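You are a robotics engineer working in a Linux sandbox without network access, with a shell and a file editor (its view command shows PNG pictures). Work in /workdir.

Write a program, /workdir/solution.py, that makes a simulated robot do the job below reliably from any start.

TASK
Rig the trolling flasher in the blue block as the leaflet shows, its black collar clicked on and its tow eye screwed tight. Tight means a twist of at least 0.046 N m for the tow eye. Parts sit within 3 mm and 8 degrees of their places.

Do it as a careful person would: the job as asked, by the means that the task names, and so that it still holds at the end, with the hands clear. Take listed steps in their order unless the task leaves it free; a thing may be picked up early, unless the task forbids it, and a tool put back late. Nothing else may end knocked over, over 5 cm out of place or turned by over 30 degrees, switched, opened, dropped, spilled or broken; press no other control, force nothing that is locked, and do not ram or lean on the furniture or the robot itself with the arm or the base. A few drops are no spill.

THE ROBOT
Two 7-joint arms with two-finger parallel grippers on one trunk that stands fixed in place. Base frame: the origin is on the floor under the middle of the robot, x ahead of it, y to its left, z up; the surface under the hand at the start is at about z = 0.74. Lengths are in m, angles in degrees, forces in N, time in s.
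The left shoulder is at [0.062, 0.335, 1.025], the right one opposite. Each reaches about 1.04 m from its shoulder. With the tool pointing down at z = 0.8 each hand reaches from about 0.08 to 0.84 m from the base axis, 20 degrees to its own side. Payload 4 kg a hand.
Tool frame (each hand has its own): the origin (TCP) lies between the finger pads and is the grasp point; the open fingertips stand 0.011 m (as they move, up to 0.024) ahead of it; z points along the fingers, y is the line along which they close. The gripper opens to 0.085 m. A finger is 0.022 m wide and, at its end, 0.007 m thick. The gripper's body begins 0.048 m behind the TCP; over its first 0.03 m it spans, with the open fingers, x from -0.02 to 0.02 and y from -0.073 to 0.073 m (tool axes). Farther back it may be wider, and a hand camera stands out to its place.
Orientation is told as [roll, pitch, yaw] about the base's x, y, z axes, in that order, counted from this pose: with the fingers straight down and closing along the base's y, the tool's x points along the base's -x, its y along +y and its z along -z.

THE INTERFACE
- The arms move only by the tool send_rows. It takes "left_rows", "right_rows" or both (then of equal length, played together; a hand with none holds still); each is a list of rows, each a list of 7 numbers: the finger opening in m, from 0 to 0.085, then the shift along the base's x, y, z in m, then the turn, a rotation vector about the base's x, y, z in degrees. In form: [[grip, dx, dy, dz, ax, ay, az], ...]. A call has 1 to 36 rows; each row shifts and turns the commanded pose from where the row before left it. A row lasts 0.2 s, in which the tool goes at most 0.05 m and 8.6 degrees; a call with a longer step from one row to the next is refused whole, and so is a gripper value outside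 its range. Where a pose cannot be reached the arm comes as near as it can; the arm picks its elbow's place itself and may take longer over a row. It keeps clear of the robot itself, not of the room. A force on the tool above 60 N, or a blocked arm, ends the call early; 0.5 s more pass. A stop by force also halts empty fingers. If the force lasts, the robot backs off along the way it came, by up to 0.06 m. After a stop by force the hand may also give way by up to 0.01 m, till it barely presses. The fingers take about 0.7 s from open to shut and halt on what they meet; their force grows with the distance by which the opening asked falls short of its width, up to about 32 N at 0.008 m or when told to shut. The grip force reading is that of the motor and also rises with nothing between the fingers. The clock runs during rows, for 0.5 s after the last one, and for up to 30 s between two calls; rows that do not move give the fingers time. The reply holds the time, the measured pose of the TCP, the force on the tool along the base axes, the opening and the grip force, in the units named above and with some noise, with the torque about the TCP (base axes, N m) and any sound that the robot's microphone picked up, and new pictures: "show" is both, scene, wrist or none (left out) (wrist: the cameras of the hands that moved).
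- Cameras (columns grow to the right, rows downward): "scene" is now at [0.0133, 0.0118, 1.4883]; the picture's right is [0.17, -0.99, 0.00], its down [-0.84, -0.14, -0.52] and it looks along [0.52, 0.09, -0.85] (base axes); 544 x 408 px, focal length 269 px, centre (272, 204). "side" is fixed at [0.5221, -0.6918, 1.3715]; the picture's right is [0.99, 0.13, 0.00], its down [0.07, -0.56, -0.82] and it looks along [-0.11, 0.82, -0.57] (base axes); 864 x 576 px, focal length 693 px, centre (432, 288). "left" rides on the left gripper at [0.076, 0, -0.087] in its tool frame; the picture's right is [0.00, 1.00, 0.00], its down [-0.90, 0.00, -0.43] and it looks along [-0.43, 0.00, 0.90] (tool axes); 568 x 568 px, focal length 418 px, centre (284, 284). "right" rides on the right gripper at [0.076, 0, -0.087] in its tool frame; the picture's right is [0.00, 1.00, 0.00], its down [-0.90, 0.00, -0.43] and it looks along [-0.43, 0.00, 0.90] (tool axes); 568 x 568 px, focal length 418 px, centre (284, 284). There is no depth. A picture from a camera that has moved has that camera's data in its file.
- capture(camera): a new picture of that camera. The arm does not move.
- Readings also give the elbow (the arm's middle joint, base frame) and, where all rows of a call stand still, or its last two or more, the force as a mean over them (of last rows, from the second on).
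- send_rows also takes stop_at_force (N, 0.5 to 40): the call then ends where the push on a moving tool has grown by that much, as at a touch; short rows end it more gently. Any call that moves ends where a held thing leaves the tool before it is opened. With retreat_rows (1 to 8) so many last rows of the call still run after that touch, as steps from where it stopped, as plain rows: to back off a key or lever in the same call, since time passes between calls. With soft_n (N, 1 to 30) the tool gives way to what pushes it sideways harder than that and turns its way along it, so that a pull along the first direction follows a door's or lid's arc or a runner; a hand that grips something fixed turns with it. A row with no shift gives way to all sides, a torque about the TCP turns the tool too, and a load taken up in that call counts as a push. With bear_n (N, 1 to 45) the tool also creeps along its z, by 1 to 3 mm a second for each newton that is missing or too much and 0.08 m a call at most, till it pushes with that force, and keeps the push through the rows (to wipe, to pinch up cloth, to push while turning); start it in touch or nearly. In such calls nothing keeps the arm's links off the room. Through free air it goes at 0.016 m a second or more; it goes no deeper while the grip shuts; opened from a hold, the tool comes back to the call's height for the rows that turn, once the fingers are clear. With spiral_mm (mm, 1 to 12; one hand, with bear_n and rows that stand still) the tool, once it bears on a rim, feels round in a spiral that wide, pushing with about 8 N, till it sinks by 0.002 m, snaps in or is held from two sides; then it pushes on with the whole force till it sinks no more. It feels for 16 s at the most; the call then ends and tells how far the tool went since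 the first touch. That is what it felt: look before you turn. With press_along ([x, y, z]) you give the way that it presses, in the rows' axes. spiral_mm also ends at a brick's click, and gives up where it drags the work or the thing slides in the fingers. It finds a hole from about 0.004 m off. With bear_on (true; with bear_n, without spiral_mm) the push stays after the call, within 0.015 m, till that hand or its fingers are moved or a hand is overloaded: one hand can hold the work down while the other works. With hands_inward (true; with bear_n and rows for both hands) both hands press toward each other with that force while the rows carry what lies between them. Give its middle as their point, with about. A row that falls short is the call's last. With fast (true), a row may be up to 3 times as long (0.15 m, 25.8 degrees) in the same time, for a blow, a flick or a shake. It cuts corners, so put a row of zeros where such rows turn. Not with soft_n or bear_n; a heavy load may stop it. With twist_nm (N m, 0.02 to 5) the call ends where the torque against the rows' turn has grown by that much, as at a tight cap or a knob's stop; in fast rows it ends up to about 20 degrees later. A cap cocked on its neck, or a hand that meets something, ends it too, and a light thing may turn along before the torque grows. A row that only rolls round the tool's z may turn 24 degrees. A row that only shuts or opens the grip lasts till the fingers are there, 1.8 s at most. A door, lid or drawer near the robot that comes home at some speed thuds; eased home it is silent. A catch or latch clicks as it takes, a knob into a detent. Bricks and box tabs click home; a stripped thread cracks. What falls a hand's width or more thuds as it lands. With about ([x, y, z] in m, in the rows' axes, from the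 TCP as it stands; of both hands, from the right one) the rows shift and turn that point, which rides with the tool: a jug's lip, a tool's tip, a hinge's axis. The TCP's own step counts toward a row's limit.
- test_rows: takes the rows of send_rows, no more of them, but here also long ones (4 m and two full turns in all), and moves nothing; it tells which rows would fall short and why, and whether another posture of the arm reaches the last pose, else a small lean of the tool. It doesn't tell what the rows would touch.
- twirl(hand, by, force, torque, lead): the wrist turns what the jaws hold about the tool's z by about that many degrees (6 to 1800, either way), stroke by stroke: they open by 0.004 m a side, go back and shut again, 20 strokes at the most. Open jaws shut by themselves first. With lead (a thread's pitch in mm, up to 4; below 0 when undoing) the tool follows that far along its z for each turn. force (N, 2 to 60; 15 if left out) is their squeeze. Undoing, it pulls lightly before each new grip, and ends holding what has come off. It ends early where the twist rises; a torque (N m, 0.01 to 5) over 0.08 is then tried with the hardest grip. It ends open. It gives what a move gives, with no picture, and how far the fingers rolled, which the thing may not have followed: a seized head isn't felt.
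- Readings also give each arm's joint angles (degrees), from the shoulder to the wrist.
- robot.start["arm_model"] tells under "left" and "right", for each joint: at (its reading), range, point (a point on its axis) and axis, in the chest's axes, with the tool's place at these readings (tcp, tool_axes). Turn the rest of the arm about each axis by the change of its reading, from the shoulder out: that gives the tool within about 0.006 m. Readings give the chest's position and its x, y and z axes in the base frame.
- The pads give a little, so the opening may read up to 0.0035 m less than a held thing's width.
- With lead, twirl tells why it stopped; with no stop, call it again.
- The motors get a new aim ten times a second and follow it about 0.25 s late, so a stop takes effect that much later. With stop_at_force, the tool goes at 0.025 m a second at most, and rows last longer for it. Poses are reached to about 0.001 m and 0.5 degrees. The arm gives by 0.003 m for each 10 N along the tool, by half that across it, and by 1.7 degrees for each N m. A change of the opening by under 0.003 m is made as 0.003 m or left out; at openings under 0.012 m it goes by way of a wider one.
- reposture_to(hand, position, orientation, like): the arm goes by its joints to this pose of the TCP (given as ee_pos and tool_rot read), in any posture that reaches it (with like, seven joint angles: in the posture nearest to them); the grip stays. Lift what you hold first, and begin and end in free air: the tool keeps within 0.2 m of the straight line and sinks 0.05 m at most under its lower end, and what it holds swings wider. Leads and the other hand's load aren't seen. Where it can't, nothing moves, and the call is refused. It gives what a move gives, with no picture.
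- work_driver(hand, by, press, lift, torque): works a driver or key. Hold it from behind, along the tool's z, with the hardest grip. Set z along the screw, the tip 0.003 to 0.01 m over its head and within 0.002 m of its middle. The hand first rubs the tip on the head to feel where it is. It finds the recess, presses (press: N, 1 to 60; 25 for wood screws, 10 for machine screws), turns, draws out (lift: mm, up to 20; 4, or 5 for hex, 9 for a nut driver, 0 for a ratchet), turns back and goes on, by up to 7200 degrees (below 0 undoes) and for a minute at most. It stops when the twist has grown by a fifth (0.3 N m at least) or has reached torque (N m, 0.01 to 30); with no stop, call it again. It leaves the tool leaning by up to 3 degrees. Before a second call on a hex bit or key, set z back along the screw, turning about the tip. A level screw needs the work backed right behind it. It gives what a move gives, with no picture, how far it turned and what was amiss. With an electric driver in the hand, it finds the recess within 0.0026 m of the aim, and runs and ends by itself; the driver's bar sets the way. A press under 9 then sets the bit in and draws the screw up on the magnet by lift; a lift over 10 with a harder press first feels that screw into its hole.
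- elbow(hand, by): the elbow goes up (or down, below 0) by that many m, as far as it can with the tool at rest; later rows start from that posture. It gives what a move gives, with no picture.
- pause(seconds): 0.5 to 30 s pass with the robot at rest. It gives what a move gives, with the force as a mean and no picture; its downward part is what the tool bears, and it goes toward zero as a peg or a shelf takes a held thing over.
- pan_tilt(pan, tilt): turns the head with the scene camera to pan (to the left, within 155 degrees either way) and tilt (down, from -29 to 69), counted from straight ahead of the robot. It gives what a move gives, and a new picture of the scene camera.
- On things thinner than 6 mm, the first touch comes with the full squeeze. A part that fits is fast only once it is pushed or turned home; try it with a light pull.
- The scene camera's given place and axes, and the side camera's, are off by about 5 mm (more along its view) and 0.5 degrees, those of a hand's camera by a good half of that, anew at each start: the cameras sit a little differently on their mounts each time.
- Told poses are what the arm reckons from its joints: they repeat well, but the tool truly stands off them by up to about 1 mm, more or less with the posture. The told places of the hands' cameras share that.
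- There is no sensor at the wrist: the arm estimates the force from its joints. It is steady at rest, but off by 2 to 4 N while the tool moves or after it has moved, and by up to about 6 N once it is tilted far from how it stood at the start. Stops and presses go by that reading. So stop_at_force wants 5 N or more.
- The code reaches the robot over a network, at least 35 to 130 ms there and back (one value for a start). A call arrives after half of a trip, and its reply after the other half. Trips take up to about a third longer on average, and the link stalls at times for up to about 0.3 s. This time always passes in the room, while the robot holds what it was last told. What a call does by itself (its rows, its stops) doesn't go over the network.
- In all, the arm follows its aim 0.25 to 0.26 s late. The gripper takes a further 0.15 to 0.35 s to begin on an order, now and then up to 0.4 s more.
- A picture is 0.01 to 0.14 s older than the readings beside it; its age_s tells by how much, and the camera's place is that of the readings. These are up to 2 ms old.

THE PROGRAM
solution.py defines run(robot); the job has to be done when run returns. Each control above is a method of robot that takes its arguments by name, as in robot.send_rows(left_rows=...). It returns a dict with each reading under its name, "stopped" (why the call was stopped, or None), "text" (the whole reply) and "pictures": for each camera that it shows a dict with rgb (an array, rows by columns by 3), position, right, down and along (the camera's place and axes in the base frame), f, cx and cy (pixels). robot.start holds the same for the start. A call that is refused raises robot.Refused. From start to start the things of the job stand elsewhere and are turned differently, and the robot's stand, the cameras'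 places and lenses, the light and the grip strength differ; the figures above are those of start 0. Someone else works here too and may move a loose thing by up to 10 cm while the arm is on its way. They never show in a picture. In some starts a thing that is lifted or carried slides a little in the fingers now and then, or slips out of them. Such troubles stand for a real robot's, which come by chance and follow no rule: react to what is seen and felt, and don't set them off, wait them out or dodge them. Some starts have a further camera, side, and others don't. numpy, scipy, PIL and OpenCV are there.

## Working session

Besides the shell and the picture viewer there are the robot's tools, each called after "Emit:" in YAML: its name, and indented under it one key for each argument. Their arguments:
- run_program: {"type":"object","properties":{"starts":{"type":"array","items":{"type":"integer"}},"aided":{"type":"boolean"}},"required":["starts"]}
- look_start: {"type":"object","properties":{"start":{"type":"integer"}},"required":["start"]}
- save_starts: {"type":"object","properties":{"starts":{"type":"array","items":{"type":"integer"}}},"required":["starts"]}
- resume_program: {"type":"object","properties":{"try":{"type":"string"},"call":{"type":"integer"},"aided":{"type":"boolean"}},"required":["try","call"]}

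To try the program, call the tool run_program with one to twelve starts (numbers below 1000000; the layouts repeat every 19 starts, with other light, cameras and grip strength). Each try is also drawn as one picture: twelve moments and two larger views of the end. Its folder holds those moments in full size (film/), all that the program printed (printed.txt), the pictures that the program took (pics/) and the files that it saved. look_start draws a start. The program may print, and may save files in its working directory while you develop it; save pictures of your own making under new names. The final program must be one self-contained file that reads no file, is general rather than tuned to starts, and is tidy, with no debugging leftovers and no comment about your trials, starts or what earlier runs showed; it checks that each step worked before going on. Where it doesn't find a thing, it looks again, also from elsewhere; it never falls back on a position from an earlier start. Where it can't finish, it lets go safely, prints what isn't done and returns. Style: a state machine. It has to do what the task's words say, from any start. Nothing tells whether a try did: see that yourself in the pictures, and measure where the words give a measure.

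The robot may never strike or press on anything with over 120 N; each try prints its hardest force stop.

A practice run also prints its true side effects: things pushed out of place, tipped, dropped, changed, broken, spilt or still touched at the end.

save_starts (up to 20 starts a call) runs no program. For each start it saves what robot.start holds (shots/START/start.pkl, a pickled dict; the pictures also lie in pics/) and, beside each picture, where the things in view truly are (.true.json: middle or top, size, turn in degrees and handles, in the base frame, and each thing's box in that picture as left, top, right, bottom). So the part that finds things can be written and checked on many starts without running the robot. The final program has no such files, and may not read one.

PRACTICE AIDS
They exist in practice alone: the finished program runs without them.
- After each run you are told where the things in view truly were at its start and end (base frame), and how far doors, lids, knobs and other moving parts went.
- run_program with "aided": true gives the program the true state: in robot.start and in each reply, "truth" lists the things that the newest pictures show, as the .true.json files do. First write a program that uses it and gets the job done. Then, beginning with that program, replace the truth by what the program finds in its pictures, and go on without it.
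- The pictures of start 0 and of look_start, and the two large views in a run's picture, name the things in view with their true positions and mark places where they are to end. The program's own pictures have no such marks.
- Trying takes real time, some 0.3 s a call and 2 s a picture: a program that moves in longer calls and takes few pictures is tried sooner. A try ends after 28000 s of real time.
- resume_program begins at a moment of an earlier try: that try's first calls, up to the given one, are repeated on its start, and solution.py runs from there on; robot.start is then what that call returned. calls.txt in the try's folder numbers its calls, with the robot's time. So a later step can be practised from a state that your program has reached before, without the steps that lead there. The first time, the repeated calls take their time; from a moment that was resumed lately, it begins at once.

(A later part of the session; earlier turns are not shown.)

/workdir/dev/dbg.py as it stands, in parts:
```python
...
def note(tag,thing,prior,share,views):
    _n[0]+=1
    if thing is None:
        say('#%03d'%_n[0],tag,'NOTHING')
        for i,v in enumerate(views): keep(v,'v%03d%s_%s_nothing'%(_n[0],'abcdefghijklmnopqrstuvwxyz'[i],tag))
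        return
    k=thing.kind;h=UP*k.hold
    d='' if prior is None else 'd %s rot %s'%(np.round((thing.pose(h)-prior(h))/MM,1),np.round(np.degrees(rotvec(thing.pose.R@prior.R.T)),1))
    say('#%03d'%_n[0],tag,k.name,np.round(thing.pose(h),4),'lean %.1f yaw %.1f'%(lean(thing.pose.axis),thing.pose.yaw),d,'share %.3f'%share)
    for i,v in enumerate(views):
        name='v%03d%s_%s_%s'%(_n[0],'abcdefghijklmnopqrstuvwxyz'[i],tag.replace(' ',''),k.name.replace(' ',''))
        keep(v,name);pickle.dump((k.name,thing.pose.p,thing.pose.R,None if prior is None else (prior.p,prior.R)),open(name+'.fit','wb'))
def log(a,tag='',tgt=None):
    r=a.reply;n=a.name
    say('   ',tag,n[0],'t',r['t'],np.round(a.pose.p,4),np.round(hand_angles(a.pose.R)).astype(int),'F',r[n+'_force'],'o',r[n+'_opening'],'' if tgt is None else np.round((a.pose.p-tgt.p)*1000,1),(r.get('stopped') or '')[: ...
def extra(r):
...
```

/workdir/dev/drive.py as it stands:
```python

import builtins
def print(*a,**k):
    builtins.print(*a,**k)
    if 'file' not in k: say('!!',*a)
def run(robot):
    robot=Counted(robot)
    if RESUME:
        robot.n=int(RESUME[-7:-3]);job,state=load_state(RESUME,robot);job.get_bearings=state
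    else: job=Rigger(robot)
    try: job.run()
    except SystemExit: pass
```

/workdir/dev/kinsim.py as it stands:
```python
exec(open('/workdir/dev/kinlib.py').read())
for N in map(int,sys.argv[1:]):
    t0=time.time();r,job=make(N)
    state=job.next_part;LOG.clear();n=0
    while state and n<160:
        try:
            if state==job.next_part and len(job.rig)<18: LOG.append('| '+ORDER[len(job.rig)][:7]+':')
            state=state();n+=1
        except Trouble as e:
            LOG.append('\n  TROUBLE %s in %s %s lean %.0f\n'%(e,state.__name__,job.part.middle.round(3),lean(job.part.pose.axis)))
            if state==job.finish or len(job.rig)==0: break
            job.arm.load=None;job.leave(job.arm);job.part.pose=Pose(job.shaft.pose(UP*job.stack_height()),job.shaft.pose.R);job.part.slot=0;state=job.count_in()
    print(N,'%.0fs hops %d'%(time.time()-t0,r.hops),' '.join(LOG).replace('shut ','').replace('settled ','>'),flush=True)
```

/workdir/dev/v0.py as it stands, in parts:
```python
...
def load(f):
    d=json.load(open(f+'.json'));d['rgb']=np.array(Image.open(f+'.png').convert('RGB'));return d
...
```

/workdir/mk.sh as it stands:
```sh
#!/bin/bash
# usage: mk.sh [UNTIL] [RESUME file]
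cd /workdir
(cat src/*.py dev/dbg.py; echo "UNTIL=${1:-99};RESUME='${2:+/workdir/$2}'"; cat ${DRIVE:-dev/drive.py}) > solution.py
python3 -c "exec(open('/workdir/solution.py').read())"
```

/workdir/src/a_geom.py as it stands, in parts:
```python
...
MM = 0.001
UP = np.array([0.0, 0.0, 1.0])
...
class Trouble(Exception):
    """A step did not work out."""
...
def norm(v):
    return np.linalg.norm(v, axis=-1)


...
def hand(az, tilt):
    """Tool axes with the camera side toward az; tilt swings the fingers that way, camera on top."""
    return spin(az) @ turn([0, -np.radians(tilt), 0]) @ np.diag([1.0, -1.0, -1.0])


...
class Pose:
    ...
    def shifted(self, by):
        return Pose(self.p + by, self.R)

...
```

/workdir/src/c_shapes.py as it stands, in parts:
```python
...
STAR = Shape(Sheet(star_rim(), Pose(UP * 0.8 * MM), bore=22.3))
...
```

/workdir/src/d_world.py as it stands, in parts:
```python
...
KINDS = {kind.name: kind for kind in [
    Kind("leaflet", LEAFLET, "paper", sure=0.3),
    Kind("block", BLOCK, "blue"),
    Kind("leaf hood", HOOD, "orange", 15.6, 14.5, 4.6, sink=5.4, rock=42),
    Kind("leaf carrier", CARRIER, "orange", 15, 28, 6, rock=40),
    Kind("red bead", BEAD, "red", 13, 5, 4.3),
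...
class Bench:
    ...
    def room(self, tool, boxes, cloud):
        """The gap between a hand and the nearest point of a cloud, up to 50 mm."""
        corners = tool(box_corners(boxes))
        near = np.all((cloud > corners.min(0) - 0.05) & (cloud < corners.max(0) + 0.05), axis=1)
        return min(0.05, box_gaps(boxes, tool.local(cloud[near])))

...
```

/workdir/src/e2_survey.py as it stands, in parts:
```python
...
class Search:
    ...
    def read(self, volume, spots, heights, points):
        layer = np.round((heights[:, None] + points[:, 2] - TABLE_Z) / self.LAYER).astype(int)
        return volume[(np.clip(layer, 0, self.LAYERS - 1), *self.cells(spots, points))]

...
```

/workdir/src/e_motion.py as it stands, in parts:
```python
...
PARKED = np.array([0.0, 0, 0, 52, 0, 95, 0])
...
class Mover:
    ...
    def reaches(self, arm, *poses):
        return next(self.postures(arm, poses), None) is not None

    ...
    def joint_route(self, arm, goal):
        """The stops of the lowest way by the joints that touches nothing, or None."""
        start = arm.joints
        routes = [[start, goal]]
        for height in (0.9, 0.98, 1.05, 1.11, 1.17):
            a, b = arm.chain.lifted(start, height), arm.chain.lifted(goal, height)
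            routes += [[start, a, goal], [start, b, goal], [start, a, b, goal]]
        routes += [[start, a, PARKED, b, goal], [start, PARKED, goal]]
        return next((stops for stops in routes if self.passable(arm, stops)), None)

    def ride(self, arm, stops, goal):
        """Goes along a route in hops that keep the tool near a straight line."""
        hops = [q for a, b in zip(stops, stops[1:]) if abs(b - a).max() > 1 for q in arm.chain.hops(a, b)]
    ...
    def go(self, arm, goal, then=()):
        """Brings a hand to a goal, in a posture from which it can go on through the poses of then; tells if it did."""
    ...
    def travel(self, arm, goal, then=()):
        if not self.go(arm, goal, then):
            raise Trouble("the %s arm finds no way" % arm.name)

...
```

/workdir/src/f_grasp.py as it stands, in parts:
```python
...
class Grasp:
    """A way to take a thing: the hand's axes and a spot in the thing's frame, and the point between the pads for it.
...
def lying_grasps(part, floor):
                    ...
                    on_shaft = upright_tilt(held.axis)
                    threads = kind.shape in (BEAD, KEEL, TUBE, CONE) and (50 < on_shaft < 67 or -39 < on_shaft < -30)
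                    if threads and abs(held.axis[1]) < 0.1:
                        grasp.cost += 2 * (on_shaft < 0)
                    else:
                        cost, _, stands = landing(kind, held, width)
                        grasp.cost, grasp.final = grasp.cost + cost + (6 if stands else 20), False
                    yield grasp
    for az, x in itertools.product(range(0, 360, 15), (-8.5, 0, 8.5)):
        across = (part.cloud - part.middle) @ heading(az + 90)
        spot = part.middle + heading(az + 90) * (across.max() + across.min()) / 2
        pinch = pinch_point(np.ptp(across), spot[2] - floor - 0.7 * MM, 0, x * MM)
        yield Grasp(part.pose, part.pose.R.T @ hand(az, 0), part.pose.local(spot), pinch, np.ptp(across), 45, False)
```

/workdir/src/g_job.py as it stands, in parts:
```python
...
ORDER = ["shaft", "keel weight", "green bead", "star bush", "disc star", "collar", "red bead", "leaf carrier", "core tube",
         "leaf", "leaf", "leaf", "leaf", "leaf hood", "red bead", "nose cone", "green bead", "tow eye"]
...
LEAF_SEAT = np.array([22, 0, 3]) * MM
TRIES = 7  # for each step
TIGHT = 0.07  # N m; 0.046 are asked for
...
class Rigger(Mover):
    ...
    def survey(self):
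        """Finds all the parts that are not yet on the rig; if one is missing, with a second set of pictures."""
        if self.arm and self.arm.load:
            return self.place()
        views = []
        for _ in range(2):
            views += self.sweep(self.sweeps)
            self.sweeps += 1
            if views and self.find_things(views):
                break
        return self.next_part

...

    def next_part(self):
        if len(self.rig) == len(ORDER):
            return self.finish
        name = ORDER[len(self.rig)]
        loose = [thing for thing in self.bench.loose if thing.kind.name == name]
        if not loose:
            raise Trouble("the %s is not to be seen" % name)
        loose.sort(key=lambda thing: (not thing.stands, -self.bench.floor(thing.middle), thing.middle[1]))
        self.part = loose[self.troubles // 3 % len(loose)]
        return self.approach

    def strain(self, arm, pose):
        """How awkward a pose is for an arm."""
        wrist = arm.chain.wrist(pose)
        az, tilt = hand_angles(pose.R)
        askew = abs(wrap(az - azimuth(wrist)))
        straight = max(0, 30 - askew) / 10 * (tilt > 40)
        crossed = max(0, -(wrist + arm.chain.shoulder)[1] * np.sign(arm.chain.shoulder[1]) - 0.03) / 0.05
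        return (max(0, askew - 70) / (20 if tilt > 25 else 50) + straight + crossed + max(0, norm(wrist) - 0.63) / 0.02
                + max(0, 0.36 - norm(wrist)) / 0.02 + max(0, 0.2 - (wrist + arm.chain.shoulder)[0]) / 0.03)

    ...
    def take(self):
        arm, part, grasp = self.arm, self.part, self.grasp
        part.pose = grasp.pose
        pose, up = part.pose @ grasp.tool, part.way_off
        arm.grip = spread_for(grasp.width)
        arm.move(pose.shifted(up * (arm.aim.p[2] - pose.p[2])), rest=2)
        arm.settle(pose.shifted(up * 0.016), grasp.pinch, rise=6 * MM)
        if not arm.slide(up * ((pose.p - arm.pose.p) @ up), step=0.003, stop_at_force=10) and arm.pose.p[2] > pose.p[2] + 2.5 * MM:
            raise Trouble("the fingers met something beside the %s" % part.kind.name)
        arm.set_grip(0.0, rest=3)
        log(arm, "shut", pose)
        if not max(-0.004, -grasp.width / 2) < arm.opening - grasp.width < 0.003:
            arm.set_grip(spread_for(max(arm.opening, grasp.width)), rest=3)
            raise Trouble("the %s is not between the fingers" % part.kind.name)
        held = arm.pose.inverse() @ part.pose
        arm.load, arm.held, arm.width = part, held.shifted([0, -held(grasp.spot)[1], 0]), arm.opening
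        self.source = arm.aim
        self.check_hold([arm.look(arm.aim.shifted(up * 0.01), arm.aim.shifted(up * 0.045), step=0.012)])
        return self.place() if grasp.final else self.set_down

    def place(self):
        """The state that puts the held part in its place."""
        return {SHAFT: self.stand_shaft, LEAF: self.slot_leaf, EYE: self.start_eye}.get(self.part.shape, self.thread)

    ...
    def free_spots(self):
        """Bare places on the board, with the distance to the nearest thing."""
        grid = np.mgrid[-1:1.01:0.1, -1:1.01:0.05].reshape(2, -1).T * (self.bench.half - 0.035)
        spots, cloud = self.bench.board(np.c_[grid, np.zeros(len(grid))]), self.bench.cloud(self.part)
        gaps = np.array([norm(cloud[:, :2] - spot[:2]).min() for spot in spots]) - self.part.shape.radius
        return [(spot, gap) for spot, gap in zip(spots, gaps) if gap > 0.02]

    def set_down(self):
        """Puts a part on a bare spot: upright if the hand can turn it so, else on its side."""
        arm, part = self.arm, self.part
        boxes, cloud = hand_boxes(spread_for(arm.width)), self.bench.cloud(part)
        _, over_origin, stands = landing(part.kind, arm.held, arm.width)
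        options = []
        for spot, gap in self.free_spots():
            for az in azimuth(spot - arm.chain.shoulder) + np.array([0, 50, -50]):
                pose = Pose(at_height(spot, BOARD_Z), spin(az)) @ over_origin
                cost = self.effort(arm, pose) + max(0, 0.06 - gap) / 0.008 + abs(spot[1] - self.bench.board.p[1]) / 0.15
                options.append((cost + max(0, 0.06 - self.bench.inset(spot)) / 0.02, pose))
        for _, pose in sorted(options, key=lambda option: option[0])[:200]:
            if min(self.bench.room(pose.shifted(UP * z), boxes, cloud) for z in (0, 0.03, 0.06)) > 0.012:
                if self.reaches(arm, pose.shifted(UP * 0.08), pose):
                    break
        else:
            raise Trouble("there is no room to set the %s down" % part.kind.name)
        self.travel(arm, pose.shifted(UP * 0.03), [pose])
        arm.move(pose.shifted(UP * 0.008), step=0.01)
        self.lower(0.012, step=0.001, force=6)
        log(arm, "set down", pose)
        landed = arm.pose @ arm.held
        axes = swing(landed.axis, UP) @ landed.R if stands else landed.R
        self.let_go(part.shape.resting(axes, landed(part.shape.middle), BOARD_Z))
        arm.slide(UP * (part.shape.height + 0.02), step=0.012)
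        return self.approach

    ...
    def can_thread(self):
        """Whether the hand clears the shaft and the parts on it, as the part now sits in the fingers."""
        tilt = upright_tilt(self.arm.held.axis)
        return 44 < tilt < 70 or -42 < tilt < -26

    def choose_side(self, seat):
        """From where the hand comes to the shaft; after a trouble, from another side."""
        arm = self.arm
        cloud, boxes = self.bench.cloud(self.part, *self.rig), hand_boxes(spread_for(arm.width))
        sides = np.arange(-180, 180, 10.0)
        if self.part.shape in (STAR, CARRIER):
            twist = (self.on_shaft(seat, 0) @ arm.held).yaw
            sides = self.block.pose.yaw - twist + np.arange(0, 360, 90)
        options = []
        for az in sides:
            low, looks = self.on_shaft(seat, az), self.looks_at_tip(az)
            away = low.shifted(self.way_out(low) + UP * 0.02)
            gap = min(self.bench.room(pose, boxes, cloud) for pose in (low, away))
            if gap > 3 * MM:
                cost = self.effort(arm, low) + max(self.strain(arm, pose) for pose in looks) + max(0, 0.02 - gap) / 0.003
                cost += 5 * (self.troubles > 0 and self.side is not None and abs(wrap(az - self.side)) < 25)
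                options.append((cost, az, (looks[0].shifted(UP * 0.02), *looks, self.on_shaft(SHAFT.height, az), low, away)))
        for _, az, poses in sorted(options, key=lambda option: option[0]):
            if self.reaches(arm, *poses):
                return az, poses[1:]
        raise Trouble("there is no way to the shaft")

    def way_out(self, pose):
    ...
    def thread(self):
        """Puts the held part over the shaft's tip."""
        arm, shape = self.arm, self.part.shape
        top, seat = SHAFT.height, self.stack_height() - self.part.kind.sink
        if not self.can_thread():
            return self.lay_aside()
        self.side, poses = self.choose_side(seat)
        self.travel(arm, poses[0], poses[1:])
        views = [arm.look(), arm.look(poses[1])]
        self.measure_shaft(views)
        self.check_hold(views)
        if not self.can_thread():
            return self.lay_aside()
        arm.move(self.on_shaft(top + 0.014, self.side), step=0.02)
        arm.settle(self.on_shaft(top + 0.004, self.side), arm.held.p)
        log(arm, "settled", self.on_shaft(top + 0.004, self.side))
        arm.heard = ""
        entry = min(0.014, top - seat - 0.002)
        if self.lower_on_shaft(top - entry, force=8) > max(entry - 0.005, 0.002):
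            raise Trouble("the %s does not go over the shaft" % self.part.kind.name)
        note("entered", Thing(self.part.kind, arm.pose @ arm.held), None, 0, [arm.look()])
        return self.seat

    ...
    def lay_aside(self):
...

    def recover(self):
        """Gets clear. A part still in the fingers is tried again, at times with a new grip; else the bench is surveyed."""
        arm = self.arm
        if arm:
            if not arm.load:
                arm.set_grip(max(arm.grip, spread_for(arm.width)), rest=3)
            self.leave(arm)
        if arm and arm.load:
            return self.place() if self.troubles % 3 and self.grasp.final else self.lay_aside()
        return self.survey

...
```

```bash
cd /workdir && python3 - <<'E'
s=open('src/g_job.py').read()
a=s.index("    def next_part(self):"); b=s.index("    def strain(self")
s=s[:a]+'''    def next_part(self):
        """Picks the part that is due. Before the star makes the rig wide, what lies close round it is cleared away."""
        if len(self.rig) == len(ORDER):
            return self.finish
        loose = sorted(self.bench.loose, key=lambda thing: self.from_block(thing.middle))
        due = [thing for thing in loose if self.is_due(thing)]
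        if not due:
            raise Trouble("the %s is not to be seen" % ORDER[len(self.rig)])
        if due[0].shape is STAR and self.troubles < 3:
            due = [thing for thing in loose if self.from_block(thing.middle) < CRAMPED and not thing.kind.perch] or due
        self.part = due[self.troubles // 3 % len(due)]
        return self.approach

    def is_due(self, thing):
        return thing.kind.name == ORDER[len(self.rig)]

    def from_block(self, point):
        return norm((point - self.block.pose.p)[:2])

'''+s[b:]
s=s.replace("TRIES = 7  #","CRAMPED = 0.1  # from the shaft, where the hand has no room once the star is on\nTRIES = 7  #")
s=s.replace("        return self.place() if grasp.final else self.set_down\n","        return self.place()\n")
s=s.replace('''        """The state that puts the held part in its place."""
''','''        """The state that puts the held part in its place, or down if it is not yet due or needs another grip."""
        if not (self.grasp.final and self.is_due(self.part)):
            return self.set_down
''')
s=s.replace("return self.place() if self.troubles % 3 and self.grasp.final else self.lay_aside()","return self.place() if self.troubles % 3 else self.lay_aside()")
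s=s.replace("for spot, gap in zip(spots, gaps) if gap > 0.02]","for spot, gap in zip(spots, gaps) if gap > 0.02 and self.from_block(spot) > 1.4 * CRAMPED]")
s=s.replace("np.array([0, 50, -50]):","np.array([0, 50, -50, 90, -90]):")
s=s.replace('''        for _, pose in sorted(options, key=lambda option: option[0])[:200]:
            if min(self.bench.room(pose.shifted(UP * z), boxes, cloud) for z in (0, 0.03, 0.06)) > 0.012:
                if self.reaches(arm, pose.shifted(UP * 0.08), pose):
                    break
        else:
            raise Trouble("there is no room to set the %s down" % part.kind.name)
        self.travel(arm, pose.shifted(UP * 0.03), [pose])
''','''        for _, pose in sorted(options, key=lambda option: option[0])[:600]:
            if min(self.bench.room(pose.shifted(UP * z), boxes, cloud) for z in (0, 0.03, 0.06)) > 0.012:
                if self.reaches(arm, pose.shifted(UP * 0.08), pose) and self.go(arm, pose.shifted(UP * 0.03), [pose]):
                    break
        else:
            raise Trouble("there is no room to set the %s down" % part.kind.name)
''')
s=s.replace('''step=0.012)
        return self.approach
''','''step=0.012)
        return self.approach if self.is_due(part) else self.next_part
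''')
s=s.replace('''    def choose_side(self, seat):
        """From where the hand comes to the shaft; after a trouble, from another side."""
''','''    def sides(self, seat):
        """From where the hand can come to the shaft, the best first; after a trouble, rather from another side."""
''')
s=s.replace('''                return az, poses[1:]
        raise Trouble("there is no way to the shaft")
''','''                yield az, poses[1:]
''')
s=s.replace('''        if not self.can_thread():
            return self.lay_aside()
        self.side, poses = self.choose_side(seat)
        self.travel(arm, poses[0], poses[1:])
''','''        for self.side, poses in itertools.islice(self.sides(seat), 8 * self.can_thread()):
            if self.go(arm, poses[0], poses[1:]):
                break
        else:
            return self.lay_aside()
''')
open('src/g_job.py','w').write(s)

s=open('src/e_motion.py').read()
s=s.replace('''        routes += [[start, a, PARKED, b, goal], [start, PARKED, goal]]
''','''        routes += [[start, a, PARKED, b, goal], [start, PARKED, goal]]
        for lift, bend in itertools.product((15, 30, 45), (0, 20, -15)):
            c, d = (q - [0, min(lift, q[1] + 15), 0, -bend, 0, 0, 0] for q in (start, goal))
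            routes += [[start, c, b, goal], [start, a, d, goal], [start, c, d, goal], [start, c, PARKED, d, goal]]
''')
open('src/e_motion.py','w').write(s)

s=open('src/f_grasp.py').read()
s=s.replace('''    for az, x in itertools.product(range(0, 360, 15), (-8.5, 0, 8.5)):
''','''    for az, (tilt, x) in itertools.product(range(0, 360, 15), ((0, -8.5), (0, 0), (0, 8.5), (30, -6), (52, -7))):
''').replace("spot[2] - floor - 0.7 * MM, 0, x * MM)\n        yield Grasp(part.pose, part.pose.R.T @ hand(az, 0),","spot[2] - floor - 0.7 * MM, tilt, x * MM)\n        yield Grasp(part.pose, part.pose.R.T @ hand(az, tilt),")
open('src/f_grasp.py','w').write(s)
E
(python3 dev/kinsim.py 9 10 12 7 2 > /tmp/a.txt 2>&1 &  python3 dev/kinsim.py 16 17 14 6 3 > /tmp/b.txt 2>&1; wait); cat /tmp/a.txt /tmp/b.txt | grep -v rigged
```

```text
9 53s hops 83 | shaft: r(-89,-31) in r(89,57) | keel we: r(90,52) >r(70,51) | green b: r(75,52) >r(70,51) | star bu: r(89,52) >r(70,51) | disc st: r(-55,-7) set down r(96,61) | disc st: l(-89,53) >l(-90,52) | collar: l(15,52) >l(-10,52) | red bea: l(2,-30) >l(-70,61) | leaf ca: l(-63,51) >l(-45,52) | core tu: r(0,51) >r(0,52) | leaf: r(-1,-8) in r(-90,-7) | leaf: r(0,-8) in r(179,-8) turned 15 r(-165,-8) | leaf: r(-4,-8) in r(104,-8) turned -60 r(44,-8) | leaf: r(-1,-8) in r(-45,-7) turned -45 r(-90,-7) | leaf ho: r(-47,52) >r(0,52) | red bea: r(-179,0) set down r(115,-2) r(85,51) >r(70,51) | nose co: r(75,52) >r(70,51) | green b: r(-14,51) >r(0,52) | tow eye: r(4,0)
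10 46s hops 55 | shaft: l(-90,-32) in l(-89,58) | keel we: l(-104,51) >l(-69,51) | green b: l(-74,51) >l(-69,51) | star bu: l(-48,52) >l(-69,51) | disc st: l(-124,-7) set down l(-101,61) | disc st: l(-89,52) >l(-89,52) | collar: l(-59,52) >l(-69,51) | red bea: l(-89,52) >l(-69,51) | leaf ca: l(-60,52) >l(-119,52) | core tu: l(0,52) >l(9,51) | leaf: r(-2,-8) in r(-89,-7) | leaf: r(0,-8) in r(-179,-7) turned -60 r(120,-7) | leaf: r(0,-8) in r(-59,-8) turned -75 r(-134,-7) | leaf: r(-2,-8) in r(-44,-8) turned 45 r(0,-8) | leaf ho: r(-51,51) >r(19,51) | red bea: r(-29,51) >r(19,51) | nose co: r(-44,52) >r(19,51) | green b: r(90,52) >r(79,51) | tow eye: r(78,0)
12 56s hops 84 | shaft: l(-90,-32) in l(-90,58) | keel we: l(-45,51) >l(-79,52) | green b: l(-75,51) >l(-79,52) | star bu: r(89,51) >r(80,51) | disc st: r(104,51) set down r(100,49) | disc st: l(-102,7) set down l(-102,6) | disc st: l(-89,52) >l(-90,52) | collar: r(104,52) >r(80,51) | red bea: r(25,52) >r(80,51) | leaf ca: r(96,52) >r(74,51) | core tu: r(0,52) >r(80,51) | leaf: r(-1,-8) in r(-90,-7) turned -15 r(-105,-7) | leaf: r(0,-7) in r(-15,-7) | leaf: r(-3,-8) in r(164,-8) turned 45 r(-150,-7) | leaf: r(-2,-8) in r(119,-8) turned -30 r(89,-8) | leaf ho: r(85,52) >r(80,51) | red bea: l(-45,52) >l(-79,52) | nose co: l(-90,51) >l(-79,52) | green b: l(-75,51) >l(-79,52) | tow eye: l(-102,-7) set down l(-106,61) l(-77,0)
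7 53s hops 87 | shaft: l(-90,-32) in l(-89,56) | keel we: l(-165,51) >l(-89,50) | green b: l(44,52) >l(-89,50) | star bu: r(15,0) set down r(-11,2) l(-146,-23) set down l(-133,61) l(-132,51) >l(-89,50) | disc st: l(-45,0) set down l(-39,-2) | disc st: l(-90,52) >l(-89,50) | collar: l(-90,52) >l(-89,50) | red bea: l(-114,52) >l(-89,50) | leaf ca: l(-70,51) >l(-104,51) | core tu: l(-1,51) >l(-89,50) | leaf: r(-1,-8) in r(0,-8) | leaf: r(-1,-8) in r(90,-6) | leaf: r(0,-8) in r(-89,-9) | leaf: r(0,-8) in r(-179,-7) | leaf ho: l(-93,52) >l(-89,50) | red bea: l(-120,51) >l(-89,50) | nose co: l(-90,52) >l(-89,50) | green b: l(-120,51) >l(-89,50) | tow eye: l(-90,0)
2 51s hops 74 | shaft: r(-90,-32) in r(89,58) | keel we: r(89,51) >r(70,52) | green b: l(-75,52) >l(-69,51) | star bu: l(-106,52) >l(-79,51) | disc st: l(-89,52) >l(-90,51) | collar: l(-105,51) >l(-79,51) | red bea: l(0,51) >l(-10,51) | leaf ca: l(76,52) >l(0,51) | core tu: l(0,52) >l(-10,51) | leaf: r(0,-8) in r(89,-7) | leaf: r(-2,-8) in r(-90,-8) | leaf: r(-4,-8) in r(0,-8) | leaf: r(-1,-8) in r(179,-7) | leaf ho: l(-95,52) >l(-79,51) | red bea: l(0,-23) >l(-79,64) | nose co: l(-90,52) >l(-79,51) | green b: l(-30,52) >l(-20,51) | tow eye: r(-34,-7) set down r(-5,61) r(-4,0)
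16 62s hops 85 | shaft: r(-90,-32) in r(89,57) | keel we: r(119,51) >r(90,51) | green b: l(-30,52) >l(-89,52) | star bu: r(85,51) >r(90,51) | disc st: l(-90,52) >l(-90,52) | collar: l(-120,51) >l(-89,52) | red bea: r(-60,52) >r(90,51) | leaf ca: r(29,51) >r(119,51) | core tu: l(0,51) >l(-89,52) | leaf: r(0,-8) in r(0,-7) | leaf: r(0,-8) in r(89,-8) | leaf: r(-2,-8) in r(-90,-7) | leaf: r(0,-8) in r(179,-8) | leaf ho: r(-151,21) >r(90,51) | red bea: r(74,52) >r(90,51) | nose co: l(-90,52) >l(-89,52) | green b: r(0,0) set down r(-23,-1) r(-23,-30) >r(90,59) | tow eye: r(179,-7) set down r(121,61) r(96,0)
17 64s hops 83 | shaft: l(-89,-32) in l(-89,57) | keel we: l(27,-23) set down l(-104,49) l(-89,51) >l(-79,51) | green b: r(105,52) >r(80,52) | star bu: r(118,52) >r(80,52) | disc st: l(-89,52) >l(-89,51) | collar: l(-74,52) >l(-79,51) | red bea: r(134,52) >r(80,52) | leaf ca: r(90,51) >r(90,52) | core tu: r(0,52) >r(80,52) | leaf: r(-1,-8) in r(0,-8) | leaf: r(-1,-7) in r(90,-7) | leaf: r(0,-7) in r(-89,-8) | leaf: r(-1,-7) in r(-179,-7) | leaf ho: l(-95,52) >l(-79,51) | red bea: l(75,52) >l(0,51) | nose co: l(-89,51) >l(-79,51) | green b: r(105,52) >r(80,52) | tow eye: r(101,15) set down r(106,13) r(106,-7) set down r(125,61) r(97,0)
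14 64s hops 92 | shaft: r(-90,-32) in r(89,57) | keel we: l(-105,52) >l(-90,52) | green b: l(-90,51) >l(-90,52) | star bu: r(-129,-30) set down r(-69,53) l(-91,51) >l(-90,52) | disc st: l(-75,51) set down l(-116,50) | disc st: l(-90,52) >l(-90,52) | collar: l(-105,51) >l(-90,52) | red bea: l(-86,51) >l(-90,52) | leaf ca: l(-81,51) >l(-120,52) | core tu: l(-2,52) >l(-80,52) | leaf: r(-1,-8) in r(0,-8) | leaf: r(0,-8) in r(89,-8) | leaf: r(-1,-8) in r(-90,-7) | leaf: r(0,-8) in r(179,-7) | leaf ho: r(-135,51) >r(89,51) | red bea: r(74,52) >r(89,51) | nose co: l(-90,52) >l(-90,52) | green b: l(-120,51) >l(-90,52) | tow eye: l(162,-7) set down l(-84,61) l(-89,0)
6 61s hops 78 | shaft: r(-89,-32) in r(89,58) | keel we: r(14,51) >r(80,52) | green b: l(-105,52) >l(-80,51) | star bu: l(-108,52) >l(-80,51) | disc st: l(-89,52) >l(-90,51) | collar: l(-105,51) >l(-80,51) | red bea: l(14,52) >l(-80,51) | leaf ca: l(-65,52) >l(-75,51) | core tu: l(0,52) >l(-80,51) | leaf: r(-1,-8) in r(0,-8) | leaf: r(0,-8) in r(89,-7) | leaf: r(-4,-8) in r(-90,-8) | leaf: r(0,-8) in r(179,-7) | leaf ho: l(-105,47) >l(-80,51) | red bea: l(-120,52) >l(-80,51) | nose co: l(-90,51) >l(-80,51) | green b: r(104,52) >r(80,52) | tow eye: r(5,-7) set down r(-5,61) r(-11,0)
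3 55s hops 92 | shaft: r(-89,-31) in r(89,57) | keel we: r(74,52) >r(69,51) | green b: r(-179,0) set down r(113,-1) r(98,51) >r(69,51) | star bu: r(102,51) >r(69,51) | disc st: r(0,52) >r(89,51) | collar: l(-89,0) set down l(-92,-2) l(-92,51) >l(-80,52) | red bea: l(-30,51) >l(-19,51) | leaf ca: l(-132,39) >l(-30,51) | core tu: l(-1,51) >l(-19,51) | leaf: r(-2,-8) in r(89,-8) | leaf: r(0,-8) in r(0,-8) | leaf: r(0,-8) in r(-90,-7) | leaf: r(0,-8) in r(179,-7) | leaf ho: r(-106,51) >r(-9,51) | red bea: r(90,52) >r(69,51) | nose co: r(74,52) >r(69,51) | green b: r(75,51) >r(69,51) | tow eye: r(-27,-8) set down r(-8,61) r(-12,0)
```

```bash
cd /workdir && python3 - <<'E'
s=open('dev/dbg.py').read()
s=s.replace("""d,'share %.3f'%share)
""","""d,'share %.3f'%share,truth_of(tag,thing))
""")
s=s.replace("def log(a,","""_T={}
_NAMES={'green rig bead':'green bead','red rig bead':'red bead','rotor leaf':'leaf','flasher shaft':'shaft','star collar':'collar'}
def truth_of(tag,thing):
    try:
        pose=_T['arm'].pose@thing.pose if tag in('held','slid') else thing.pose
        name='shaft' if thing.kind.name=='rod' else thing.kind.name
        m=pose(KINDS[name].shape.middle)
        c=[t for t in _T.get('truth') or [] if _NAMES.get(t['name'],t['name'])==name and 'centre' in t]
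        if not c or tag=='survey': return ''
        t=min(c,key=lambda t:norm(m-t['centre']))
        return 'TRUE err %s tilt %s yaw %s'%(np.round((m-t['centre'])/MM,1),t.get('tilt'),t.get('yaw'))
    except Exception as e: return repr(e)
def log(a,""",1)
s=s.replace("""    r=a.reply;n=a.name
""","""    r=a.reply;n=a.name;_T['arm']=a
""")
s=s.replace("""            s.n+=1
""","""            s.n+=1
            if r.get('pictures') and r.get('truth'):
                _T['truth']=r['truth'];pickle.dump((s.n,r['t'],r['truth']),open('truth.log','ab'))
""")
open('dev/dbg.py','w').write(s)
s=open('dev/drive.py').read()
s=s.replace("    except SystemExit: pass\n","    except SystemExit: pass\n    except Exception:\n        import traceback;print(traceback.format_exc()[-900:])\n")
open('dev/drive.py','w').write(s)
E
python3 - <<'E'
import pickle
p,R,T,n=pickle.load(open('/workdir/runs/017_start0/survey.pkl','rb'));print(T[:2])
E
./mk.sh
```

```text
[{'name': 'keel weight', 'centre': [0.462, 0.298, 0.766], 'size': [0.018, 0.017, 0.016], 'yaw': -41.0, 'tilt': 0, 'foot_top_z': [0.758, 0.774]}, {'name': 'green rig bead', 'centre': [0.575, 0.446, 0.746], 'size': [0.013, 0.013, 0.01], 'yaw': -15.0, 'tilt': 90, 'foot_top_z': [0.737, 0.755]}]
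```

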